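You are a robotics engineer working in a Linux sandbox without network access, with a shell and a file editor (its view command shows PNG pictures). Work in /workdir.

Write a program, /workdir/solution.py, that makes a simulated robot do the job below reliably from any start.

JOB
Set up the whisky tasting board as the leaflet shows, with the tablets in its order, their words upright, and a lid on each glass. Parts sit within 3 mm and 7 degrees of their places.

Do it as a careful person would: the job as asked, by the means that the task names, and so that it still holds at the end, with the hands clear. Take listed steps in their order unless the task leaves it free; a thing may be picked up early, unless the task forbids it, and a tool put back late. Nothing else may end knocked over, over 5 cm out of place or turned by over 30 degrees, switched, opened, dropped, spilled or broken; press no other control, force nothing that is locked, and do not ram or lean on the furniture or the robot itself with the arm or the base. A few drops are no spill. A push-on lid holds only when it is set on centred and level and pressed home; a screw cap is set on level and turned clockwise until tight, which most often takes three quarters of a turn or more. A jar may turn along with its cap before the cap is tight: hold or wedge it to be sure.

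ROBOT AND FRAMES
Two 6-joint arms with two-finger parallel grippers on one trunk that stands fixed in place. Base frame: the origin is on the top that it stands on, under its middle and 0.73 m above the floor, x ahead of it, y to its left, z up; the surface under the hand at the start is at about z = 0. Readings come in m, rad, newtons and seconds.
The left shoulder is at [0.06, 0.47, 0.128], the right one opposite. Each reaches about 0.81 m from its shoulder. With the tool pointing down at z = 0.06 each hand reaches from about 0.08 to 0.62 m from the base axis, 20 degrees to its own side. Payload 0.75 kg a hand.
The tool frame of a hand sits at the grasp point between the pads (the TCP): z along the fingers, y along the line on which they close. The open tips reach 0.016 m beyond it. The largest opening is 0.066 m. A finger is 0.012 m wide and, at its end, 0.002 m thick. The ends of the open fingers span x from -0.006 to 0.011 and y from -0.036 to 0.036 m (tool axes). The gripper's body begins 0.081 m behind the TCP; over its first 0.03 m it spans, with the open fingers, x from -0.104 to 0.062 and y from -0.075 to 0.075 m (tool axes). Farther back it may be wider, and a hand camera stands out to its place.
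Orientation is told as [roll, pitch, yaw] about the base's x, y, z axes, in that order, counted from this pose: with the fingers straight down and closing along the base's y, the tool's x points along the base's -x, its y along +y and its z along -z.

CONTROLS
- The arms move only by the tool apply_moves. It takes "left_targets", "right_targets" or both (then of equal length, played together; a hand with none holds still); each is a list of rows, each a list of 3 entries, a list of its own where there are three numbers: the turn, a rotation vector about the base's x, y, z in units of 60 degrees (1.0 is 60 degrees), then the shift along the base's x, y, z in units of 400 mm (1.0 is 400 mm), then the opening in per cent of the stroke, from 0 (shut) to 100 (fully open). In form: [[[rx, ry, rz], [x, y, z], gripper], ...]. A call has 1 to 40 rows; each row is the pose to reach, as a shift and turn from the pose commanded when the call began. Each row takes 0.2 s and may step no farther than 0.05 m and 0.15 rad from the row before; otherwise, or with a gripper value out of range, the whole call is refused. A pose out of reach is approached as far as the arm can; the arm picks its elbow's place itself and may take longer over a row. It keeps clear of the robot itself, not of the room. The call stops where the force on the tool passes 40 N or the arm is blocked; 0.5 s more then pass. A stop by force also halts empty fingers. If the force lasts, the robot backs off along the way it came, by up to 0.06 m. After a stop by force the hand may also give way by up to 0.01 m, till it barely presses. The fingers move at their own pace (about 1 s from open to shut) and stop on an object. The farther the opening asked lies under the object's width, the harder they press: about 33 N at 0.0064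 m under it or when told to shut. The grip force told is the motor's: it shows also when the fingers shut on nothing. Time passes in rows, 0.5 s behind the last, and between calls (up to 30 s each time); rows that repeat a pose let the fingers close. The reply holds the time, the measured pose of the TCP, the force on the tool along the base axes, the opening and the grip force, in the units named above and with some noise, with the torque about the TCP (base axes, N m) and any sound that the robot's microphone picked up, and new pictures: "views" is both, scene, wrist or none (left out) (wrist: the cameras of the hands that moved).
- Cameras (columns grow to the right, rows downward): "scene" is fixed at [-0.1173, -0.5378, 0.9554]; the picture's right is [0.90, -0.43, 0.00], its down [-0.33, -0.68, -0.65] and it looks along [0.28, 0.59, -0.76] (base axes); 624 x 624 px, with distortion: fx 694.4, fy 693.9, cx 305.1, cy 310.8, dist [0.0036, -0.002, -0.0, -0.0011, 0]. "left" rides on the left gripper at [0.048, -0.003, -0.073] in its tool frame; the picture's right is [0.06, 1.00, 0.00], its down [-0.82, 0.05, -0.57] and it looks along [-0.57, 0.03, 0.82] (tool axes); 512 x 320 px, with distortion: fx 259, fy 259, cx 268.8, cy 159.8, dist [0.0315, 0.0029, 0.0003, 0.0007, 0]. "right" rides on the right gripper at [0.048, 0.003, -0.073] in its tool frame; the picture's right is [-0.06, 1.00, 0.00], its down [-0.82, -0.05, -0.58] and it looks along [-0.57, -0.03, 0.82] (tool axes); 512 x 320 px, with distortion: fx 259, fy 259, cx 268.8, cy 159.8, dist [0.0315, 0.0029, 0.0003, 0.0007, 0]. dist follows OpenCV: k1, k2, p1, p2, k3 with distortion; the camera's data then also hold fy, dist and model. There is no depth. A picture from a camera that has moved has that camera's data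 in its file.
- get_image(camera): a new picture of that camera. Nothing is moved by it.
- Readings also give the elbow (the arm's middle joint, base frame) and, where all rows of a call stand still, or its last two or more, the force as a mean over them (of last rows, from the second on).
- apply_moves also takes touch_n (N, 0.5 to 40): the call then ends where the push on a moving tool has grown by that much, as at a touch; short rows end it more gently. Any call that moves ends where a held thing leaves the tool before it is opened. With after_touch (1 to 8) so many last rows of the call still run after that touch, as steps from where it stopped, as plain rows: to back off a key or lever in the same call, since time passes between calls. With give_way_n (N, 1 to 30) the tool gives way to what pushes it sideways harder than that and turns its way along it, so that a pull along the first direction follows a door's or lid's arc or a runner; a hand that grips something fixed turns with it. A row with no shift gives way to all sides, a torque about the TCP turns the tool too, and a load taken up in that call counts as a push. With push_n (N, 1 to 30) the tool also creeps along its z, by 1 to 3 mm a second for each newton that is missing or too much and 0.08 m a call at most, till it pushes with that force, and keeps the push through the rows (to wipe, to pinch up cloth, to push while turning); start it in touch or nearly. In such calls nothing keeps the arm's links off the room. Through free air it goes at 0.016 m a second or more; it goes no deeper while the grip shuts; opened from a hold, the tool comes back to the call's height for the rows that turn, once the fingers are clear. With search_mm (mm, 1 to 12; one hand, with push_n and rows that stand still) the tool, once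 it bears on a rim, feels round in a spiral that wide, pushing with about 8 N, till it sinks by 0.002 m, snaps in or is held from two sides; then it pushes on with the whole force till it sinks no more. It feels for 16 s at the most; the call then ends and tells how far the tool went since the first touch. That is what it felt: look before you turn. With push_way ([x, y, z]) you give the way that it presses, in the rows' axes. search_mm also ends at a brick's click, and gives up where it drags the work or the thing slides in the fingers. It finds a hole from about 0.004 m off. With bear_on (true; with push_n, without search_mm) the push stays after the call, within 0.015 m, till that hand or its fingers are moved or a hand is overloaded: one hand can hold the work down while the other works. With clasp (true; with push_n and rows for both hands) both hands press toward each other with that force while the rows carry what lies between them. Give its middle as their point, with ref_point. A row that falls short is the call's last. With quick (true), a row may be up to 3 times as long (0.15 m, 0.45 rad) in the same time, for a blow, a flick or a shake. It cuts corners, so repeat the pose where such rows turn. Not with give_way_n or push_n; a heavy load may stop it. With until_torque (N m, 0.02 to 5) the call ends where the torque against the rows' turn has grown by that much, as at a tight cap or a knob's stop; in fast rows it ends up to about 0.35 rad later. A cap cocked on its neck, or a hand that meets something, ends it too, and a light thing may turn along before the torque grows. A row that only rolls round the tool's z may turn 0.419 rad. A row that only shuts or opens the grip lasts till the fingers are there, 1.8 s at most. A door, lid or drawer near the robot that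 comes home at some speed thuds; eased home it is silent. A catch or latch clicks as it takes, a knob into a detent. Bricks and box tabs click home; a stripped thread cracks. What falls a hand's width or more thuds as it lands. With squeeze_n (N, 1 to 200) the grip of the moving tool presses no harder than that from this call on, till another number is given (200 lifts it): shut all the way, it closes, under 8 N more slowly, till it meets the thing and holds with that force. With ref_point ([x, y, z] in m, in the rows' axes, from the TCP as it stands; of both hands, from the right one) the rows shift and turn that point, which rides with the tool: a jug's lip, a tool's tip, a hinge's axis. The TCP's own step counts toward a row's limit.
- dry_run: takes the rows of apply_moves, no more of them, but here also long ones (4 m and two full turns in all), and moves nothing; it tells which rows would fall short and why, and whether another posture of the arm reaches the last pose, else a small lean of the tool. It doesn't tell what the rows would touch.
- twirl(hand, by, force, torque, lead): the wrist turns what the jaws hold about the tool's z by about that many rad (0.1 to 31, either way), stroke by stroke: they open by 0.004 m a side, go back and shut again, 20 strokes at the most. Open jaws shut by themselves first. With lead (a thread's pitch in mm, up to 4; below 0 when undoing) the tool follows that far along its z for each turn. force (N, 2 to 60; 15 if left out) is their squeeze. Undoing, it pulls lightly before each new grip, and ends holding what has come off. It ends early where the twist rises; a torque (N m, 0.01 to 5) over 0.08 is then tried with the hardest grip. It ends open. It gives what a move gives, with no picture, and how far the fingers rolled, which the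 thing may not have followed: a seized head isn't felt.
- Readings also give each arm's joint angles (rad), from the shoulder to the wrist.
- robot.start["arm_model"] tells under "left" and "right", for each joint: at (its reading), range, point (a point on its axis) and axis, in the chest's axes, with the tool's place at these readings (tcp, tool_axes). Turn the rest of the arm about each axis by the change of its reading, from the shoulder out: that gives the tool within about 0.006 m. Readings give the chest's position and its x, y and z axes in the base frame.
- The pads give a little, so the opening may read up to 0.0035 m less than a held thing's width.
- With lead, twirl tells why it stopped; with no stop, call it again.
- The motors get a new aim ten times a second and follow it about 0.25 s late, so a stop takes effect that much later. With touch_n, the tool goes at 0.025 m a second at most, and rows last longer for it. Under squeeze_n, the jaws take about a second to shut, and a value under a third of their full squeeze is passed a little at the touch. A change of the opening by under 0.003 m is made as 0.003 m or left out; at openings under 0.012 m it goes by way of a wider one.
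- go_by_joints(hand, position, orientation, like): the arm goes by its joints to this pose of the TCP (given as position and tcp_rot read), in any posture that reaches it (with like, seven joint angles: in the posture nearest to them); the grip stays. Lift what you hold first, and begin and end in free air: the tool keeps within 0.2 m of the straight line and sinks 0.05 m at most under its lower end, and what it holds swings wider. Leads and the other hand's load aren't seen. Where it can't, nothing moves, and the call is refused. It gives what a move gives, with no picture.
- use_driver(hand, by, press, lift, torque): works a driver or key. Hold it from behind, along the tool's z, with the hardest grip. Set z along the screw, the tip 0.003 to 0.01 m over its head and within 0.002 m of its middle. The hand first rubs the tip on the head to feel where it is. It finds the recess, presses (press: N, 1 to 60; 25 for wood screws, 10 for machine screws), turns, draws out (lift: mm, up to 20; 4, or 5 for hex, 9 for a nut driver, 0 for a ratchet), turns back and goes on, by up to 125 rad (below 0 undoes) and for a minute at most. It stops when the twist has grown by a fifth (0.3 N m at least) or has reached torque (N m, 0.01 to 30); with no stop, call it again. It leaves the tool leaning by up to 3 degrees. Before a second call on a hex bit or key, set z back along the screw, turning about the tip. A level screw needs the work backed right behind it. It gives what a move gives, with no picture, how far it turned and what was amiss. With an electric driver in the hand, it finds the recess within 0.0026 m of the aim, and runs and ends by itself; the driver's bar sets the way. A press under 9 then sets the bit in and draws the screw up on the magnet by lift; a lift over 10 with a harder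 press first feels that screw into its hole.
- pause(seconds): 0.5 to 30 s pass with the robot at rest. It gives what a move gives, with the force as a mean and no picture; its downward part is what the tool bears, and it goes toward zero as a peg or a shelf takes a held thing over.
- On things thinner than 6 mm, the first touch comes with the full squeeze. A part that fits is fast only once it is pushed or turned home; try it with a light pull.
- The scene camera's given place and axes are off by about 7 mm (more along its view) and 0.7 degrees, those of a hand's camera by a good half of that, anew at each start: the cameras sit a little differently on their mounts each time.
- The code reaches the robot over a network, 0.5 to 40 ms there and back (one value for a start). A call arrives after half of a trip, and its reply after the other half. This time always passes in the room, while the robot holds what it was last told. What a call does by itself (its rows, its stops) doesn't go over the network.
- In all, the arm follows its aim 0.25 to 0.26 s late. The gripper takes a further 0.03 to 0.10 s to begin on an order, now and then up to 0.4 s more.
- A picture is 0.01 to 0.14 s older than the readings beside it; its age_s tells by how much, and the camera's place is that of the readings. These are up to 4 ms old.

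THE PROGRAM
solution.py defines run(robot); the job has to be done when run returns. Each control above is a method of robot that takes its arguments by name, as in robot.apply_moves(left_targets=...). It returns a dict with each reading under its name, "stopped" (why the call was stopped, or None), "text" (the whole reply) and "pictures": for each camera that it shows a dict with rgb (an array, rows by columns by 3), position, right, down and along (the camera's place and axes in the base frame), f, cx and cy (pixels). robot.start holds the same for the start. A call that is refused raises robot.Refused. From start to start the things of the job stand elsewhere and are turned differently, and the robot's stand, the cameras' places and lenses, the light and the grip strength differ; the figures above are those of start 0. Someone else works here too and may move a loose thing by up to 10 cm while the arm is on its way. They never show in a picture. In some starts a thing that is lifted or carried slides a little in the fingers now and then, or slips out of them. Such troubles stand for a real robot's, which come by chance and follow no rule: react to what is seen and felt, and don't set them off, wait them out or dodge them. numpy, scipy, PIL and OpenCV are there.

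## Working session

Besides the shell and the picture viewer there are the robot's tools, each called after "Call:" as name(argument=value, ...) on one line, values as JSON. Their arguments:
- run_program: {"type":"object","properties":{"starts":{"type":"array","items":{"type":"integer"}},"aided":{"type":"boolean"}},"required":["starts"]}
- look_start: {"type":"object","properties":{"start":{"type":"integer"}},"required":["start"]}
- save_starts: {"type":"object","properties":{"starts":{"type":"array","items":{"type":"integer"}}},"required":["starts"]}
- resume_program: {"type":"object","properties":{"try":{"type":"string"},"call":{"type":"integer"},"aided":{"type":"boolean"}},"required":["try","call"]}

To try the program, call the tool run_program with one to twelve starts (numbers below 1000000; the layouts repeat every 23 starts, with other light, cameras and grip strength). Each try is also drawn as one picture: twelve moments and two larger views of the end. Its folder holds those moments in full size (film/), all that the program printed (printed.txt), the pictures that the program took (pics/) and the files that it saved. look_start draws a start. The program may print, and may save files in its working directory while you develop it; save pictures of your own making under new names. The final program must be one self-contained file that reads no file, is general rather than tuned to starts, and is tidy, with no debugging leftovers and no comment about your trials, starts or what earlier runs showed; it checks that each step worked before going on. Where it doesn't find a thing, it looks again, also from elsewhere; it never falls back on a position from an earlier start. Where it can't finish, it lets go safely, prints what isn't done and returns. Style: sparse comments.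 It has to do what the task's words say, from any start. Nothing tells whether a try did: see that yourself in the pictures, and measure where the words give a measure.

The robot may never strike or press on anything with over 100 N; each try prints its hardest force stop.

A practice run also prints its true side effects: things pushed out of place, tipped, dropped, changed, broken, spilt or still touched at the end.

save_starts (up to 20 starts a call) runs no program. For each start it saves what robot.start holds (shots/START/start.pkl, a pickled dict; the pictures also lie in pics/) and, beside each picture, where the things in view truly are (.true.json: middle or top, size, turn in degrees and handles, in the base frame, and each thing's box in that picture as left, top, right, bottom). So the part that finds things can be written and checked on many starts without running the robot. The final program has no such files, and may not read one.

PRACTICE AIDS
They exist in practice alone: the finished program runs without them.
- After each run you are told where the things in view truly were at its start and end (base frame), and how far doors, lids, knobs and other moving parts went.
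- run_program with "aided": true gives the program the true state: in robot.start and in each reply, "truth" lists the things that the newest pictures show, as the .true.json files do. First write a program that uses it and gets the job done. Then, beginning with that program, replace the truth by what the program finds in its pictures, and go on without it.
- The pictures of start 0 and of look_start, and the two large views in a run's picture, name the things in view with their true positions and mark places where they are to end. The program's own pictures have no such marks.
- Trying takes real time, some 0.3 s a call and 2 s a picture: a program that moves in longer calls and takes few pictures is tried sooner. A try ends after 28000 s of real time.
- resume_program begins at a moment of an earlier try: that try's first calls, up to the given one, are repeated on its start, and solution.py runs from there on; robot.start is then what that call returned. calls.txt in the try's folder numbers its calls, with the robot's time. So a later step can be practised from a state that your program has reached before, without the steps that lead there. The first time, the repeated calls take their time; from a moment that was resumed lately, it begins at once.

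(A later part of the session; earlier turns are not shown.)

```bash
cd /workdir && cat src/k_handling.py src/l_job.py
```

```text
# ---------------------------------------------------------------- taking and putting

SQUEEZE = 20
HELD_PLAY = (2, 3, 2, 3, 1, 3)
# Searches for a thing that has slid: how much the picture is shrunk, the turns and shifts tried, and the fit's spreads.
SLIDES = [(1, grid([0], np.arange(-30, 31, 2), [0], np.arange(-9, 10), [0], np.arange(-8, 16)), FINE),
          (3, grid(np.arange(-27, 28, 3), np.arange(-36, 37, 3), [0], np.arange(-6, 7, 3), [0], np.arange(-6, 19, 3)), COARSE)]

Hold = namedtuple("Hold", "arm thing origin")


def fit_held(outline, pose, view):
    """Fits a thing between the fingers, where it was or, if that matches clearly better, where it has slid to."""
    view = view.copy(spare=3 * MM)
    pivot = view.tool @ shift(PAD)
    points = outline.seen_from((inverse(pose) @ view.pose)[:3, 3])[0]
    fits = [fit(outline, pose, [view], HELD_PLAY, pivot, spreads) for spreads in ((1.5, 1.5, 1.5), FINE)]

    def merit(found):
        moved = norm(carry(found.pose - pose, points), axis=1).mean()
        return found.closeness * min(found.count / (0.85 * fits[0].count + 1), 1) - min(0.025 * moved / MM, 0.15)

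    for shrink, steps, spreads in SLIDES:
        moves = pivot @ twist(steps * np.repeat([DEG, MM], 3)) @ inverse(pivot)
        total, sight = match(outline, pose, moves, [view.copy(shrink, 3 * MM)], 2)
        scores = total / (sight + 0.1 * shrink - 0.05)
        for _ in range(6 + 2 * shrink):
            pick = scores.argmax()
            scores[norm((steps - steps[pick]) * [0.5, 0.5, 0, 1, 0, 1], axis=1) < 2.5 + shrink / 2] = 0
            fits.append(fit(outline, moves[pick] @ pose, [view], HELD_PLAY, pivot, spreads))
        best = max(fits, key=merit)
        note("  slid?", fits[0].closeness, fits[0].count, best.closeness, best.count, delta(fits[0].pose, best.pose))
        if best.closeness > 0.6:
            break
    return best


def seen_from_above(thing):
    return thing.grip[2, 2] < -0.5


def has_slid(before, after):
    change = untwist(shift(-PAD) @ after @ inverse(before) @ shift(PAD))
    return norm(change[:3]) > 7 * DEG or norm(change[3:]) > 8 * MM


def foot_bias(pose, view):
    """The bowl bends the view of a held glass. Tells how to tip its fit so that the foot lies on its faint outline."""
    eye = (inverse(pose) @ view.pose)[:3, 3]
    arc = circle(26.3, 2, 150) * MM
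    clear = norm(np.cross(unit(arc - eye), Z * Glass.sites[0].waist - eye), axis=1) > 30.5 * MM
    arc = arc[clear & view.shows(view.project(carry(pose, arc)))]
    if len(arc) < 45:
        return np.eye(4)
    offsets = grid(*[np.arange(-15, 16) * 0.2 * MM] * 2, [0])
    light = np.log(view.image.mean(-1) + 15)
    inner, on, outer = (sample(light, view.project(carry(pose, arc * size + offsets[:, None]))) for size in (0.965, 1, 1.035))
    scores = np.sqrt(np.minimum(abs(inner + outer - 2 * on), 0.1)).mean(1)
    offset = offsets[scores.argmax()]
    note("foot", len(arc), offset / MM, scores.max() / np.median(scores))
    if scores.max() < 1.4 * np.median(scores) or norm(offset) > 2.7 * MM:
        return np.eye(4)
    top = shift(Z * Glass.height)
    return top @ twist(np.r_[np.cross(offset, Z) / Glass.height, 0, 0, 0]) @ inverse(top)


def advance(arm, held, goal, way, short, step=3 * MM, mouth=-np.inf):
    """Brings a frame that rides with the tool along the line through a goal, till it is so far short of it or meets something.

    It enters the mouth of a hole only when in line, and within it keeps to the line that it is on. Returns how far it
    still is from the goal, and by how much it pushes on.
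    """
    pushed, waits, target = 0.0, 0, goal[:3, 3]
    for _ in range(40):
        now = arm.pose @ held
        error = target - now[:3, 3]
        left = error @ way
        aside = error - way * left
        if left < mouth - 2.5 * MM:
            target, aside, mouth = target - aside, 0 * aside, -np.inf
        in_line, there = norm(aside) < (0.6 + 0.06 * waits) * MM or waits > 5, left < short + 1 * MM
        resisted = -arm.force @ way > (5.5 if pushed > 3 * MM else 13)
        if (there and in_line) or resisted or pushed > (1.5 if left < 1.2 * MM else 9) * MM:
            break
        waiting = there or (0 < left - mouth < 4 * MM and not in_line)
        ahead, waits = 0.0 if waiting else min(left - short, step), waits + waiting
        spin = Rotation.from_matrix(goal[:3, :3] @ now[:3, :3].T).as_rotvec()[2]
        loose = pushed < 1 * MM or -arm.force @ way < 5
        aside *= 0.7 * loose * (abs(aside) > 0.25 * MM)
        if arm.steer(now[:3, 3], way, ahead, aside, 0.6 * spin * (abs(spin) > 0.4 * DEG) * loose):
            raise Trouble("the %s hand was stopped" % arm.name)
        progress = (arm.pose @ held - now)[:3, 3] @ way
        pushed = max(pushed + ahead - progress, 0) if progress < max(0.45 * ahead, 0.5 * MM) else 0.0
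        note("  step", round(ahead / MM, 1), delta(goal, arm.pose @ held), arm.force, round(pushed / MM, 1))
    return (target - (arm.pose @ held)[:3, 3]) @ way, pushed


class Handler(Lookout):
    """Takes and puts things by sight."""

    def sight(self, arm, thing, leeway=0.0):
        view = arm.look()
        if not self.refit(thing, [view], leeway):
            self.scene.things.remove(thing)
            raise Trouble("the %s is not where it was" % thing.name)
        return view

    def feel_hold(self, arm, thing):
        if abs(arm.width - thing.site.width) > 6 * MM:
            raise Trouble("the %s is not in the fingers" % thing.name)
        thing.pose = arm.pose @ thing.grip

    def check_hold(self, arm, thing):
        """Looks how the thing sits in the fingers now."""
        view = arm.look()
        self.feel_hold(arm, thing)
        outline = thing.kind.in_hand if seen_from_above(thing) else thing.kind.side_outline
        found = fit_held(outline, thing.pose @ inverse(thing.bias), view)
        note("in hand", thing.name, found.support, found.count, delta(thing.pose, found.pose @ thing.bias), arm.width / MM, mark(view, outline, found.pose))
        thing.pose = found.pose @ thing.bias
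        thing.grip = inverse(view.tool) @ thing.pose
        return view

    def check_board(self, view, near):
        """The board's pose as a view shows it, which holds best near a given spot."""
        self.scene.mask(view)
        fits = [fit(BOARD_OUTLINE, self.scene.board, [view], (0.1, 0.1, 0.3 * play, play, play, 0.5), shift(near[:3, 3]), spreads)
                for play, spreads in ((0.7, (2, 1.5, 1, 1)), (4, (8, 6, 4, 3, 2, 1.5, 1)))]
        moved = fits[1].count > 25 and fits[1].support > fits[0].support + 0.12
        found = fits[int(moved)]
        note("board", [round(float(f.support), 2) for f in fits], found.count, delta(near, found.pose @ inverse(self.scene.board) @ near), mark(view, BOARD_OUTLINE, found.pose))
        if found.count > 25 and found.support < 0.5:
            raise Trouble("the board is not where it was")
        if moved or (found.count > 80 and gap(near, found.pose @ inverse(self.scene.board) @ near) > 1 * MM):
            self.scene.move_board(found.pose)
        return found.pose

    def take(self, thing, plan):
        arm, grip, kind = plan.arm, plan.grip, thing.kind
        arm.opening = plan.site.opening
        self.go(arm, arm.state_of(backed(thing.pose @ inverse(grip), kind.hover)))
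        self.sight(arm, thing)
        tool = thing.pose @ inverse(grip)
        arm.slide(backed(tool, 15 * MM))
        left, pushed = advance(arm, np.eye(4), tool, tool[:3, 2], 0.5 * MM, 4 * MM)
        if left > 3.5 * MM:
            raise Trouble("the fingers don't get round the %s" % thing.name)
        if -arm.force @ tool[:3, 2] > 8:
            arm.steer(tool[:3, 3], tool[:3, 2], -pushed - 1.5 * MM, np.zeros(3))
        self.sight(arm, thing, 0.14)
        note("in tool", delta(grip, inverse(arm.pose) @ thing.pose))
        arm.grip(0, squeeze_n=SQUEEZE)
        note("gripped", arm.width / MM, arm.reply[arm.name + "_grip_force"], delta(tool, arm.pose))
        self.held = Hold(arm, thing, thing.pose)
        thing.site, thing.grip, thing.place, thing.bias = plan.site, inverse(arm.pose) @ thing.pose, None, np.eye(4)
        self.feel_hold(arm, thing)
        if arm.slide(raised(arm.pose, kind.depth + 22 * MM)):
            raise Trouble("lifting the %s was stopped" % thing.name)
        view = self.check_hold(arm, thing)
        if kind is Glass and seen_from_above(thing):
            thing.bias = foot_bias(thing.pose, view)
            thing.grip = thing.grip @ thing.bias

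    def locate(self, view, place, goal):
        """Where a view puts a goal on the board. A lid goes by the rim of its glass."""
        scene, local = self.scene, inverse(self.scene.board) @ goal
        glass = place.under and scene.holder(place.under)
        scene.mask(view, [glass])
        bare = view.free.copy()
        board = self.check_board(view, goal)
        if not glass:
            return board @ local
        view.free, pose = bare, board @ place.under.local
        found = fit(Glass.outline, glass.pose, [view], (0.05, 0.05, 0.05, 1, 1, 0.3), spreads=FINE)
        note("rim", found.support, found.count, delta(pose, found.pose), mark(view, Glass.outline, found.pose))
        if found.count > 15 and found.support > 0.7:
            glass.pose = shift((found.pose - glass.pose)[:3, 3] * [1, 1, 0]) @ glass.pose
        return shift((glass.pose - pose)[:3, 3] * [0.7, 0.7, 0]) @ board @ local

    def replan(self, arm, thing, goals):
        """The easiest of these goals for a thing as it sits in the fingers now."""
        tools = goals @ inverse(thing.grip)
        costs = stance_costs(self.space(arm, thing.site.opening, without=[thing]), thing.kind, tools)
        costs += 3 * norm((arm.state_of(tools) - arm.state) * STRIDE, axis=1)
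        note("REPLAN", costs.min())
        if np.isinf(costs.min()):
            raise Trouble("there is no room to set the %s down" % thing.name)
        return Plan(costs.min(), arm, thing.site, thing.grip, goals[costs.argmin()])

    def put(self, thing, plan, depth, place=None):
        """Lowers the held thing to a goal that lies so deep in a hole, and lets it go once it bears there."""
        arm, kind, scene, board = plan.arm, thing.kind, self.scene, self.scene.board

        def goal():
            return scene.board @ inverse(board) @ plan.goal if place else plan.goal

        def aim():
            view = self.check_hold(arm, thing)
            return self.locate(view, place, goal()) if place else goal()

        nudge, misses, there = np.zeros(3), 0, False
        for _ in range(8):
            if has_slid(plan.grip, thing.grip):
                plan, board, there = self.replan(arm, thing, turned_alike(kind, goal())), scene.board, False
            if not there:
                self.go(arm, arm.state_of(raised(goal(), depth + 28 * MM) @ inverse(thing.grip)), load_of(kind, thing.grip), [thing])
            spot, there = aim(), True
            if has_slid(plan.grip, thing.grip):
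                continue
            arm.slide(raised(spot, depth + 16 * MM) @ inverse(thing.grip), 4 * MM)
            advance(arm, thing.grip, spot, -Z, depth + 7 * MM)
            grip, spot = thing.grip, shift(nudge) @ aim()
            if has_slid(grip, thing.grip):
                arm.slide(raised(arm.pose, 20 * MM))
                continue
            grip = thing.grip
            left, pushed = advance(arm, grip, spot, -Z, -(6 if depth else 14) * MM, 2 * MM, depth or -np.inf)
            bears = pushed > 0 or arm.force[2] > 13
            arm.steer(thing.pose[:3, 3], -Z, -pushed, np.zeros(3))
            (self.feel_hold if kind is Tablet else self.check_hold)(arm, thing)
            height = max(left, (thing.pose - spot)[2, 3] - 1.5 * MM)
            note("DOWN", left / MM, pushed / MM, delta(spot, thing.pose), arm.force)
            off = max(gap(spot, thing.pose) / (5 * MM), tilt_of(inverse(spot) @ thing.pose) / (6 * DEG))
            if bears and (height < 0.45 * depth and off < 1 if depth else height < 10 * MM and off < 2):
                return self.release(arm, thing)
            # A thing that bears on one side of a rim swings toward that side.
            swing = (thing.pose - arm.pose @ grip)[:3, 3] * [1, 1, 0]
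            nudge = 1.1 * MM * (-unit(swing) if norm(swing) > 1 * MM else turn(2, 2.4 * misses) @ X * (misses > 0))
            arm.slide(raised(arm.pose, depth + 25 * MM - left))
            misses += 1
            if misses == 5:
                break
        raise Trouble("the %s does not go home" % thing.name)

    def release(self, arm, thing):
        arm.grip(thing.site.opening)
        note("released", delta(thing.pose, arm.pose @ thing.grip))
        self.held = None
        arm.slide(backed(arm.pose, thing.kind.hover))

    def spots(self, thing, margin, clear_of=()):
        """Some poses on the free table."""
        area = self.free(margin, [thing]) & cells_clear(sum(self.scene.obstacles, []), margin)
        area &= ((MAP_XY > [0.06, -0.2]) & (MAP_XY < [0.5, 0.6])).all(-1)
        for point in clear_of:
            area &= norm(MAP_XY - point[:2], axis=-1) > 0.15
        cells = peaks(self.rng.random(area.shape) * area, 0.03, 40)
        return [upright(*MAP_XY[cell], 0, self.rng.uniform(-np.pi, np.pi)) for cell in cells if area[cell]]

    def set_back(self, arm, thing, origin):
        """Sets a held thing down where it stood, else on the free table, else wherever it comes to bear."""
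        kind = thing.kind
        choices = [[origin]] if tilt_of(origin) < 0.1 else []
        if kind is not Tablet:
            spots = self.spots(thing, 45 * MM)
            choices += [spots, [spot @ kind.resting(kind.righting) for spot in spots]]
        for spots in filter(None, choices):
            with suppress(Trouble):
                self.feel_hold(arm, thing)
                goals = np.concatenate([turned_alike(kind, spot) for spot in spots])
                return self.put(thing, self.replan(arm, thing, goals), 10 * MM * (kind is Tablet))
        note("let go", arm.width / MM)
        with suppress(Trouble):
            self.feel_hold(arm, thing)
            arm.slide(raised(arm.pose, -arm.pose[2, 3]), touch_n=8)
        self.focus, self.held = arm.pose[:3, 3], None
        self.scene.things.remove(thing)
        arm.grip(thing.site.opening)

    def let_go(self):
        """Empties the hands and takes them up."""
        if self.held:
            self.set_back(*self.held)
        for arm in self.arms:
            if arm.state[2] < CRUISE - 0.02:
                arm.slide(backed(arm.pose, 0.05))


# ---------------------------------------------------------------- the job

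RELAY_COST = 1.5


@contextmanager
def trying(arm, tool):
    """Marks a stance as one to shun if the work there goes wrong."""
    try:
        yield
    except Trouble:
        arm.failures.append(arm.state_of(tool))
        raise


class Job(Handler):
    def __init__(self, robot):
        super().__init__(robot)
        self.held, self.focus, self.tries = None, None, Counter()

    def plan(self, thing, start, end, exact=False, without=()):
        """The best way to bring a thing from one pose to another with one grip, or None."""
        kind, plans = thing.kind, []
        for site in kind.sites if tilt_of(start) > 0.5 else kind.sites[:1]:
            for arm in self.arms:
                space = self.space(arm, site.opening, without=[thing, *without])
                plans += plan_moves(space, kind, site, start, turned_alike(kind, end), (20 if exact else 45) * DEG)
        return min(plans, key=lambda plan: plan.cost, default=None)

    def relay(self, thing, goal, clear_of=()):
        """The best plan to set a thing down on the table so that it can go on to its goal from there, or None.

        A fallen thing may also be let go aslant, to right itself, or be laid where it can be stood up.
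        """
        kind, spots = thing.kind, self.spots(thing, 45 * MM, clear_of)
        stages = [(spot, spot, goal, 1) for spot in spots]
        if thing.fallen:
            lying, aslant = kind.resting(*kind.lying), kind.resting(kind.righting)
            stages += [(spot @ aslant, spot, goal, 2.5) for spot in spots]
            stages += [(spot @ lying, spot @ lying, spot @ aslant, 3) for spot in self.spots(thing, 15 * MM + kind.height / 2, clear_of)]
        options = []
        for put, rest, then, moves in stages:
            first = self.plan(thing, thing.pose, put)
            second = first and self.plan(thing, rest, then, then is goal)
            if second:
                options.append(first._replace(cost=first.cost + second.cost + moves * RELAY_COST + 2 * gap(put, thing.pose)))
        return min(options, key=lambda plan: plan.cost, default=None)

    def blocker(self, thing, start, end, others):
        """Which of some other things has to go first so that a thing can be brought from one pose to another, or None."""
        near = [other for other in others if other is not thing and other.kind is not Tablet]
        near = sorted(near, key=lambda other: min(gap(other.pose, start), gap(other.pose, end)))[:4]
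        if near and not self.plan(thing, start, end):
            for group in [[other] for other in near] + [near]:
                if self.plan(thing, start, end, without=group):
                    return group[0]
        return None

    def move(self, thing, plan, place):
        note("MOVE", thing.name, plan.arm.name, plan.cost, "pitch", plan.arm.state_of(thing.pose @ inverse(plan.grip))[4] / DEG, plan.arm.state_of(plan.goal @ inverse(plan.grip))[4] / DEG, "from", thing.pose[:3, 3] / MM, "to", plan.goal[:3, 3] / MM, bool(place))
        self.focus = thing.middle
        with trying(plan.arm, thing.pose @ inverse(plan.grip)):
            self.take(thing, plan)
        self.focus = plan.goal[:3, 3]
        with trying(plan.arm, plan.goal @ inverse(plan.grip)):
            self.put(thing, plan, thing.kind.depth if place else 0, place)
        view = self.sight(plan.arm, thing)
        if place:
            # Only a lid has play enough to sit too far off.
            play = (2.7 + 0.5 * self.tries[place.name] if place.under else 6) * MM
            self.tries[place.name] += 1
            self.settle(thing, place, self.check_board(view, plan.goal), play)

    def set_aside(self, thing, clear_of=(), waiting=()):
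        """Moves a thing to the free table, after whatever keeps the hands from it."""
        scene = self.scene
        place = thing.place or next(place for place in scene.open_places() if place.kind is thing.kind)
        for _ in range(4):
            self.focus = thing.middle
            plan = self.plan(thing, thing.pose, thing.pose) and self.relay(thing, scene.goal(place), clear_of)
            if plan:
                return self.move(thing, plan, None)
            covered = [scene.holder(other.place.under) for other in scene.things if other.place and other.place.under]
            other = self.blocker(thing, thing.pose, thing.pose, [other for other in scene.things if other not in [*covered, *waiting]])
            if not other:
                break
            self.set_aside(other, [*clear_of, thing.middle], [*waiting, thing])
        raise Trouble("no way was found to move the %s" % thing.name)

    def fill(self, place):
        """Makes the next move toward filling a place."""
        scene, goal = self.scene, self.scene.goal(place)
        loose = [thing for thing in scene.things if not thing.place]
        fitting = [thing for thing in loose if (thing.kind, thing.tint) == (place.kind, place.tint)]
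        self.focus = fitting[0].middle if fitting else goal[:3, 3]
        squatters = [thing for thing in loose if gaps_at(thing.solids(), goal[None], place.kind.balls)[0] < 0]
        free = [thing for thing in fitting if not set(squatters) - {thing}]
        options = [(self.plan(thing, thing.pose, goal, True), thing, place) for thing in free]
        if place.kind is not Tablet and not any(plan and plan.cost < 3.5 for plan, _, _ in options):
            options += [(self.relay(thing, goal), thing, None) for thing in free]
        options = [option for option in options if option[0]]
        if options:
            plan, thing, place = min(options, key=lambda option: option[0].cost)
            return self.move(thing, plan, place)
        for thing in fitting:
            other = self.blocker(thing, thing.pose, goal, loose) or self.blocker(thing, goal, goal, loose)
            if other:
                return self.set_aside(other, [thing.middle, goal[:3, 3]])
        for thing in squatters + fitting:
            if thing.kind is not Tablet:
                return self.set_aside(thing, [goal[:3, 3]])
        raise Trouble("no way was found to bring the %s" % place.name)

    def work(self):
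        """Fills the places in their order, and ends when a last look finds them all filled."""
        self.survey()
        troubles = 0
        for _ in range(50):
            try:
                fallen = [thing for thing in self.scene.things if thing.fallen]
                if fallen:
                    self.set_aside(fallen[0])
                elif self.scene.open_places():
                    self.fill(self.scene.open_places()[0])
                else:
                    self.inspect()
                    if not self.scene.open_places():
                        return
            except Trouble as trouble:
                note("TROUBLE", trouble)
                troubles += 1
                if troubles > 10:
                    raise
                self.let_go()
                self.look_again(self.focus)
        raise Trouble("it took too many moves")


def run(robot):
    job = Job(robot)
    try:
        job.work()
    except (Trouble, robot.Refused) as trouble:
        undone = ", ".join(place.name for place in job.scene.open_places())
        print("Stopped: %s. Not done: %s." % (trouble, undone or ("the last check" if job.scene.places else "the whole board")))
        job.let_go()
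    for arm in job.arms:
        with suppress(Trouble):
            job.park(arm)
```

```bash
cd /workdir && cat src/a_geom.py src/b_arm.py src/c_space.py
```

```text
"""Sets up the whisky tasting board: tablets, glasses, lids and jug, in the leaflet's order."""
import copy
from collections import Counter, namedtuple
from contextlib import contextmanager, suppress
from itertools import permutations

import cv2
import numpy as np
from scipy.interpolate import BSpline, make_interp_spline
from scipy.optimize import least_squares
from scipy.spatial.transform import Rotation

MM = 1e-3
DEG = np.pi / 180
X, Y, Z = np.eye(3)
TOOL_DOWN = np.diag([-1.0, 1.0, -1.0])


class Trouble(Exception):
    """A step did not work out."""


# ---------------------------------------------------------------- geometry

def turn(axis, angle):
    angle = np.asarray(angle, float)
    i, j = (axis + 1) % 3, (axis + 2) % 3
    R = np.zeros(angle.shape + (3, 3))
    R[..., axis, axis] = 1
    R[..., i, i] = R[..., j, j] = np.cos(angle)
    R[..., j, i] = np.sin(angle)
    R[..., i, j] = -np.sin(angle)
    return R


def frame(R=np.eye(3), p=np.zeros(3)):
    R, p = np.asarray(R, float), np.asarray(p, float)
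    T = np.zeros(np.broadcast_shapes(R.shape[:-2], p.shape[:-1]) + (4, 4))
    T[..., :3, :3], T[..., :3, 3], T[..., 3, 3] = R, p, 1
    return T


def shift(p):
    return frame(p=p)


def upright(x, y, z=0.0, yaw=0.0):
    return frame(turn(2, yaw), [x, y, z])


def backed(tools, distance):
    return tools @ shift([0, 0, -distance])


def raised(poses, height):
    return shift([0, 0, height]) @ poses


def twist(v):
    """Pose from a rotation vector and a shift."""
    return frame(Rotation.from_rotvec(v[..., :3]).as_matrix(), v[..., 3:])


def untwist(T):
    return np.concatenate([Rotation.from_matrix(T[..., :3, :3]).as_rotvec(), T[..., :3, 3]], -1)


inverse = np.linalg.inv
norm = np.linalg.norm


def carry(T, points):
    return points @ np.swapaxes(T[..., :3, :3], -1, -2) + T[..., None, :3, 3]


def unit(v):
    return v / (norm(v, axis=-1, keepdims=True) + 1e-12)


def wrap(angle):
    return (angle + np.pi) % (2 * np.pi) - np.pi


def yaw_of(T):
    return np.arctan2(T[1, 0], T[0, 0])


def tilt_of(T):
    return np.arccos(np.clip(T[2, 2], -1, 1))


def gap(A, B):
    return norm(A[:2, 3] - B[:2, 3])


def tool_pose(state):
    """A state is x, y, z, yaw, pitch and roll of the tool."""
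    s = np.asarray(state, float)
    return frame(turn(2, s[..., 3]) @ turn(1, s[..., 4]) @ turn(0, s[..., 5]) @ TOOL_DOWN, s[..., :3])


def circle(radius, z, count=48):
    a = np.arange(count) * 2 * np.pi / count
    return np.stack([radius * np.cos(a), radius * np.sin(a), np.full(count, float(z))], 1)


def grid(*axes):
    return np.stack(np.meshgrid(*axes, indexing="ij"), -1).reshape(-1, len(axes))


# ---------------------------------------------------------------- the arms

KINK = 0.196
WRIST_TO_TOOL = np.array([[0.0, 0, 1], [0, 1, 0], [-1, 0, 0]])
JOINT_LOW = np.array([-170, -95, 30, -150, 12, -165]) * DEG
JOINT_HIGH = np.array([170, 66, 170, 150, 121, 165]) * DEG
FULL_OPENING = 66 * MM
DEAD_BAND = np.array([0.13, 0.9, 0.4, 0.2, 0.25, 0.2]) * DEG
SAG = np.array([0, -0.65, 0, 0, -0.5, 0]) * DEG
LIGHT_JOINTS = [0, 3, 4, 5]


class Arm:
    """Kinematics and motion of one arm. Poses are true ones: the readings plus the calibration."""

    def __init__(self, robot, name):
        self.robot, self.name = robot, name
        model = robot.start["arm_model"][name]
        points = np.array(model["point"] + [model["tcp"]])
        self.shoulder = points[1] + robot.start["chest position"]
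        self.upper, self.fore, self.hand = (norm(points[a] - points[b]) for a, b in ((1, 3), (3, 5), (5, 7)))
        self.seat, self.offsets, self.sense = np.eye(4), np.zeros(6), np.zeros(6)
        self.opening = FULL_OPENING
        foot = upright(*self.shoulder[:2])
        self.base = [Solid(foot, 0, 0.02, 0.105), Solid(foot, 0, 0.15, 0.072)]
        self.core = Solid(foot, -0.1, 0.046)
        self.failures = []
        self.read(robot.start)
        self.command, self.adrift = self.forward(self.joints), True
        picture = robot.start["pictures"][name]
        self.given_mount = inverse(self.command) @ camera_pose(picture)
        self.mount = self.given_mount

    def links(self, q):
        waist = turn(2, q[..., 0])
        elbow = self.shoulder + self.upper * (waist @ turn(1, q[..., 1] + KINK))[..., 2]
        corner = self.shoulder + self.upper * np.cos(KINK) * (waist @ turn(1, q[..., 1]))[..., 2]
        return corner, elbow, waist @ turn(1, q[..., 1] + q[..., 2] - np.pi / 2)

    def forward(self, q):
        _, elbow, fore = self.links(q)
        R = fore @ turn(0, q[..., 3]) @ turn(1, q[..., 4]) @ turn(0, q[..., 5]) @ WRIST_TO_TOOL
        return frame(R, elbow + self.fore * fore[..., 0] + self.hand * R[..., 2])

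    def solve(self, T):
        d = T[..., :3, 3] - self.hand * T[..., :3, 2] - self.shoulder
        a, b, c = self.upper, self.fore, norm(d, axis=-1)
        q = np.zeros(d.shape[:-1] + (6,))
        q[..., 0] = np.arctan2(d[..., 1], d[..., 0])
        lift = np.arccos(np.clip((a * a + c * c - b * b) / (2 * a * c), -1, 1))
        q[..., 1] = np.arccos(d[..., 2] / c) - lift - KINK
        q[..., 2] = np.pi + KINK - np.arccos(np.clip((a * a + b * b - c * c) / (2 * a * b), -1, 1))
        R = np.swapaxes(self.links(q)[2], -1, -2) @ T[..., :3, :3] @ WRIST_TO_TOOL.T
        q[..., 3] = np.arctan2(R[..., 1, 0], -R[..., 2, 0])
        q[..., 4] = np.arccos(np.clip(R[..., 0, 0], -1, 1))
        q[..., 5] = np.arctan2(R[..., 0, 1], R[..., 0, 2])
        return q

    def read(self, reply):
        self.reply = reply
        roll, pitch, yaw = reply[self.name + "_tcp_rot"]
        self.joints = self.solve(tool_pose([*reply[self.name + "_position"], yaw, pitch, roll]))
        self.width = reply[self.name + "_gripper_width"]
        self.force = np.array(reply[self.name + "_contact_force"])

    def true_pose(self, joints):
        return self.seat @ self.forward(joints + self.offsets)

    def joints_for(self, T):
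        return self.solve(inverse(self.seat) @ T) - self.offsets

    def true_links(self, joints):
        """The shoulder, the back corner of the upper arm, the elbow and the wrist."""
        corner, elbow, fore = self.links(joints + self.offsets)
        spots = np.broadcast_arrays(self.shoulder, corner, elbow, elbow + self.fore * fore[..., 0])
        return carry(self.seat, np.stack(spots, -2))

    @property
    def pose(self):
        return self.true_pose(self.joints)

    @property
    def state(self):
        return self.state_of(self.pose)

    def state_of(self, T):
        R = T[..., :3, :3] @ TOOL_DOWN
        q = self.solve(T)
        yaw = np.arctan2(R[..., 1, 0], R[..., 0, 0])
        natural = q[..., 0] - q[..., 5]
        angles = [natural + wrap(yaw - natural), -np.arcsin(R[..., 2, 0]), np.arctan2(R[..., 2, 1], R[..., 2, 2])]
        return np.concatenate([T[..., :3, 3], np.stack(angles, -1)], -1)

    def anchor(self):
        """Rows count from the commanded pose, which is not told. Where it is in doubt, this sets it anew."""
        if self.adrift:
            command = self.forward(self.joints + SAG)
            x, y, z, yaw, pitch, roll = self.state_of(command).tolist()
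            with suppress(self.robot.Refused):
                self.read(self.robot.go_by_joints(hand=self.name, position=[x, y, z], orientation=[roll, pitch, wrap(yaw)],
                                                  like=self.reply[self.name + "_joint angles"]))
                self.command, self.adrift = command, bool(self.reply["stopped"])
            note("anchor", self.name, self.adrift, delta(command, self.forward(self.joints)))

    def send(self, commands, **options):
        """Plays commanded poses as rows; tells whether they were stopped or fell short."""
        steps, last = [], self.command
        for T in commands:
            rotation, move = Rotation.from_matrix(T[:3, :3] @ last[:3, :3].T).as_rotvec(), T[:3, 3] - last[:3, 3]
            count = int(max(norm(rotation) / 0.14, norm(move) / 0.045)) + 1
            for k in np.arange(1, count + 1) / count:
                steps.append(frame(Rotation.from_rotvec(rotation * k).as_matrix() @ last[:3, :3], last[:3, 3] + move * k))
            last = T
        for first in range(0, len(steps), 40):
            part = np.array(steps[first:first + 40])
            turns = Rotation.from_matrix(part[:, :3, :3] @ self.command[:3, :3].T).as_rotvec() / (60 * DEG)
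            shifts = (part[:, :3, 3] - self.command[:3, 3]) / 0.4
            grip = float(np.clip(100 * self.opening / FULL_OPENING, 0, 100))
            rows = [[r.round(7).tolist(), s.round(7).tolist(), grip] for r, s in zip(turns, shifts)]
            self.read(self.robot.apply_moves(**{self.name + "_targets": rows}, **options))
            if self.reply["stopped"] or any("out of reach" in key for key in self.reply):
                note("STOPPED", self.name, self.reply["stopped"], [value for key, value in self.reply.items() if "out of reach" in key])
                self.command, self.adrift = self.forward(self.joints), True
                return True
            self.command = part[-1]
        return False

    def glide(self, poses, **options):
        """Passes through true poses, leading each joint by what its weight and friction hold back."""
        path = self.joints_for(np.array(poses))
        last, lead, commands = self.joints, self.solve(self.command) - self.joints, []
        for q in path:
            move = np.clip((q - last) / (0.25 * DEG), -1, 1)
            wanted = SAG + DEAD_BAND * np.sign(move)
            lead = lead + 0.7 * abs(move) * (wanted - lead)
            self.sense = self.sense + 0.7 * abs(move) * (np.sign(move) - self.sense)
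            commands.append(self.forward(q + lead))
            last = q
        return self.send(commands, **options)

    def follow(self, states, room, pace):
        """Follows a way, slowly at its ends and where there is little room."""
        changes = np.diff(states, axis=0)
        steps = norm(changes * STRIDE, axis=1)
        done = np.cumsum(steps) - steps / 2
        speed = np.minimum(np.clip(room[1:], 8 * MM, pace), 4 * MM + 0.45 * np.minimum(done, steps.sum() - done))
        rows = np.r_[0, np.cumsum(np.maximum(steps / speed, norm(changes[:, 3:], axis=1) / 0.12) + 1e-6)]
        at = np.linspace(0, rows[-1], int(rows[-1]) + 2)[1:]
        return self.glide(tool_pose(np.stack([np.interp(at, rows, column) for column in states.T], 1)))

    def steer(self, point, way, ahead, aside, spin=0.0):
        """Moves a point of the hand a little. What goes aside is left to the waist and the wrist, which stick least."""
        slopes = untwist(shift(-point) @ self.true_pose(self.joints + 1e-4 * np.eye(6)) @ inverse(self.pose) @ shift(point)).T / 1e-4
        weights = np.diag([1 / DEG, 1 / DEG, 10 / DEG, 20 / MM, 20 / MM, 20 / MM])
        weights[3:, 3:] -= 19.5 / MM * np.outer(way, way)
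        change = np.linalg.lstsq(slopes, np.r_[0, 0, 0, way * ahead], 1e-3)[0]
        change[LIGHT_JOINTS] += np.linalg.lstsq(weights @ slopes[:, LIGHT_JOINTS], weights @ np.r_[0, 0, spin, aside], None)[0]
        sense = np.where(abs(change) > 0.015 * DEG, np.sign(change), self.sense)
        change, self.sense = change + 0.45 * DEAD_BAND * (sense - self.sense), sense
        return self.send([self.forward(self.solve(self.command) + change)])

    def slide(self, goal, step=5 * MM, **options):
        """Goes straight to a pose nearby."""
        start = self.pose
        rotation, move = Rotation.from_matrix(goal[:3, :3] @ start[:3, :3].T).as_rotvec(), goal[:3, 3] - start[:3, 3]
        count = int(max(norm(move) / step, norm(rotation) / 0.05)) + 1
        shares = np.arange(1, count + 1)[:, None] / count
        turns = Rotation.from_rotvec(rotation * shares).as_matrix()
        return self.glide(frame(turns @ start[:3, :3], start[:3, 3] + move * shares), **options)

    def grip(self, opening, **options):
        self.opening = opening
        return self.send([self.command], **options)

    def look(self):
        self.send([self.command], views="wrist")
        return View(self, self.reply["pictures"][self.name])

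    def solids(self):
        """What the other arm has to keep clear of."""
        shoulder, corner, elbow, wrist = self.true_links(self.joints)
        hand = Solid(self.pose @ shift([-0.025, 0, 0]), -0.16, 0.02, 0.06, (0.03, 0.02))
        return self.base + [rod(shoulder, corner, 0.05), rod(elbow, wrist, 0.05), hand]


def camera_pose(picture):
    axes = np.array([picture["right"], picture["down"], picture["along"]]).T
    return frame(Rotation.from_matrix(axes).as_matrix(), picture["position"])




# ---------------------------------------------------------------- free space

class Solid:
    """A box with rounded upright edges; without flat sides it is a cylinder."""

    def __init__(self, pose, low, high, radius=0.0, half=(0.0, 0.0)):
        self.pose, self.low, self.high, self.radius, self.half = pose, low, high, radius, half
        self.back = inverse(pose).astype(np.float32)
        ends = [(-h - radius, h + radius) for h in half]
        corners = carry(pose, grid(*ends, (low, high)))
        self.bounds = corners.min(0), corners.max(0)

    def moved(self, T):
        return Solid(T @ self.pose, self.low, self.high, self.radius, self.half)

    def corners(self):
        rim = circle(self.radius, 0, 12)[:, None] + grid(*[(-h, h) for h in self.half], (self.low, self.high))
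        return carry(self.pose, rim.reshape(-1, 3))

    def distance(self, points):
        x, y, z = self.back[:3, :3] @ points.T + self.back[:3, 3:]
        x, y = abs(x) - self.half[0], abs(y) - self.half[1]
        side = np.sqrt(np.maximum(x, 0) ** 2 + np.maximum(y, 0) ** 2) + np.minimum(np.maximum(x, y), 0) - self.radius
        end = np.maximum(self.low - z, z - self.high)
        return np.sqrt(np.maximum(side, 0) ** 2 + np.maximum(end, 0) ** 2) + np.minimum(np.maximum(side, end), 0)


def block(low, high):
    low, high = np.array(low, float), np.array(high, float)
    middle = (low + high) / 2
    return Solid(upright(*middle[:2]), low[2], high[2], half=(high - middle)[:2])


def rod(a, b, radius):
    z = unit(b - a)
    x = unit(np.cross(z, X if abs(z[0]) < 0.9 else Y))
    return Solid(frame(np.stack([x, np.cross(z, x), z], 1), a), -radius, norm(b - a) + radius, radius)


def beads(first, last, count):
    """A row of balls, each as x, y, z and radius, from millimetres."""
    return np.linspace(first, last, count) * MM


FINGER_BALLS = np.vstack([
    beads((0, 1, 13, 2.8), (-22, 8, -48, 8), 7),
    beads((7, 1, 13, 2.8), (24, 24, -58, 12), 8),
    beads((26, 10, -64, 13), (-16, 18, -68, 15), 3),
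])
BODY_BALLS = np.vstack([
    beads((12, -58, -97, 19), (12, 58, -97, 19), 6),
    beads((-14, -58, -97, 19), (-14, 58, -97, 19), 6),
    beads((48, -5, -76, 17), (48, 5, -88, 17), 2),
    beads((-50, 0, -112, 26), (-85, -6, -108, 28), 2),
    beads((-85, 6, -108, 28), (-85, 0, -135, 28), 2),
    beads((0, 0, -125, 40), (0, 0, -186, 42), 3),
])
LINK_SHARES = np.array([[0.5, 0.5, 0, 0], [0, 1, 0, 0]] + [[0, 0, 1 - k, k] for k in (0, 0.2, 0.4, 0.6, 0.8)])
LINK_RADII = np.array([35, 60, 40, 38, 38, 42, 42]) * MM
REACH_OUT = 50 * MM
TRUNK = [Solid(np.eye(4), 0, 0.9, 0.035), Solid(np.eye(4), 0, 0.07, 0.052)]
# The robot, going by its readings, keeps these balls of the hand off the axis of the arm's foot.
WARY_BALLS = np.array([(-1, 39, -65, 154), (58, 11, -112, 118), (-3, 34, -7, 136)]) * MM


def mirrored(balls):
    return np.vstack([balls, balls * [1, -1, 1, 1]])


def hand_balls(opening):
    return np.vstack([mirrored(FINGER_BALLS + [0, opening / 2, 0, 0]), BODY_BALLS])


def ball_gaps(solids, centres, radii):
    """The free distance round each set of balls, up to REACH_OUT."""
    points = centres.reshape(-1, 3).astype(np.float32)
    radii = np.broadcast_to(radii, centres.shape[:-1]).ravel().astype(np.float32)
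    gaps = np.full(len(points), REACH_OUT, np.float32)
    reach = radii + np.float32(REACH_OUT)
    low, high = np.ascontiguousarray(points.T - reach), np.ascontiguousarray(points.T + reach)
    for solid in solids:
        (x0, y0, z0), (x1, y1, z1) = np.float32(solid.bounds)
        near = np.flatnonzero((low[2] < z1) & (low[0] < x1) & (low[1] < y1) & (high[0] > x0) & (high[1] > y0) & (high[2] > z0))
        if len(near):
            gaps[near] = np.minimum(gaps[near], solid.distance(points[near]) - radii[near])
    return gaps.reshape(centres.shape[:-1]).min(-1)


def gaps_at(solids, poses, balls):
    return ball_gaps(solids, carry(poses, balls[:, :3]), balls[:, 3])


class Space:
    """Where one arm may be, with a given opening and load, among the given solids."""

    def __init__(self, arm, solids, opening, load=None):
        self.arm, self.solids = arm, solids
        self.balls = hand_balls(opening) if load is None else np.vstack([hand_balls(opening), load])

    def room(self, states):
        """Clearance of each state; it is negative where the joints can't reach."""
        states = np.asarray(states, float)
        flat = states.reshape(-1, 6)
        arm, T = self.arm, tool_pose(flat)
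        q = arm.joints_for(T)
        q[:, 5] = q[:, 0] - flat[:, 3] + wrap(q[:, 5] - q[:, 0] + flat[:, 3])
        slack = np.minimum(q - JOINT_LOW, JOINT_HIGH - q).min(-1) - 2 * DEG
        room = np.minimum(slack * 0.3 + 8 * MM, REACH_OUT)
        room[slack < 0] = slack[slack < 0] * 0.3 - 20 * MM
        ok = slack >= 0
        if ok.any():
            read = arm.forward(q[ok])
            room[ok] = np.min([room[ok], gaps_at(self.solids + arm.base, T[ok], self.balls),
                               ball_gaps(self.solids, LINK_SHARES @ arm.true_links(q[ok]), LINK_RADII),
                               gaps_at([arm.core], read, mirrored(WARY_BALLS)), gaps_at(TRUNK, read, BODY_BALLS) - 4 * MM], 0)
        return room.reshape(states.shape[:-1])

    def polar(self, states):
        d = states[..., :2] - self.arm.shoulder[:2]
        return np.concatenate([np.stack([norm(d, axis=-1), np.arctan2(d[..., 1], d[..., 0])], -1), states[..., 2:]], -1)

    def unpolar(self, s):
        xy = self.arm.shoulder[:2] + s[..., :1] * np.stack([np.cos(s[..., 1]), np.sin(s[..., 1])], -1)
        return np.concatenate([xy, s[..., 2:]], -1)

    def route(self, start, goal, cruise=0.0, steady=False):
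        """A smooth way between two states as (states, clearances), or None.

        It keeps the tool above cruise where it can; if steady, the pitch changes no more than it must.
        """
        rng = np.random.default_rng(0)
        a, b = self.polar(start), self.polar(goal)
        ends = self.room([start, goal])
        far = norm(goal[:3] - start[:3])
        share = np.array([0, 0, 0.15, 0.5, 0.85, 1, 1])[:, None]
        mean = a + share * (b - a)
        mean[1:-1, 2] = np.maximum(mean[1:-1, 2], min(max(a[2], b[2], cruise), min(a[2], b[2]) + far))
        spread = np.array([0.03, 0.08, 0.05, 0.2, 0.03 if steady else 0.15, 0]) * np.array([0, 0.5, 1, 1.3, 1, 0.5, 0])[:, None]
        count = int(np.clip(20 + far / 0.015 + abs(b[3] - a[3]) / 0.2, 24, 56))
        best = np.inf, None, None
        for attempt in range(14):
            scale = np.array([0.3, 0.6, 1.0, 1.6])[np.arange(48) % 4, None, None] * (0.5 if best[1] is not None else 1)
            knots = mean + spread * scale * rng.normal(size=(48, 7, 6))
            knots[0] = mean
            ways = self.unpolar(spline(count) @ knots)
            room = self.room(ways)
            steps = norm(np.diff(ways, axis=1) * STRIDE, axis=-1)
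            out = [norm((ways - end) * STRIDE, axis=-1) for end in (start, goal)]
            needed = np.minimum(np.minimum(ends[0] - 1.5 * MM + 0.08 * out[0], ends[1] - 1.5 * MM + 0.08 * out[1]), 10 * MM)
            wanted = np.minimum(np.minimum(ends[0] + 0.5 * out[0], ends[1] + 0.5 * out[1]), 35 * MM)
            level = np.minimum(cruise, np.minimum(*(end[2] + 2 * norm(ways[..., :2] - end[:2], axis=-1) for end in (start, goal))))
            lack = np.maximum(needed - room, 0).max(1)
            cost = (steps.sum(1) + 40 * np.maximum(wanted - room, 0).mean(1) + 5 * np.maximum(wanted - room, 0).max(1)
                    + 10 * np.maximum(level - ways[..., 2], 0).mean(1) + (lack > 0) * (2 + 50 * lack))
            i = cost.argmin()
            mean = knots[i]
            if lack[i] == 0:
                gain, best = best[0] - cost[i], (cost[i], ways[i], room[i])
                if gain < 0.02 or cost[i] < 1.1 * steps[i].sum():
                    break
        return None if best[1] is None else best[1:]


STRIDE = np.array([1, 1, 1, 0.08, 0.15, 0.15])


def spline(count, knots=7):
    """Weights that turn knots into a smooth line from the first to the last."""
    ticks = np.r_[0, 0, np.linspace(0, 1, knots - 1), 1, 1]
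    return BSpline(ticks, np.eye(knots), 2)(np.linspace(0, 1, count))
```

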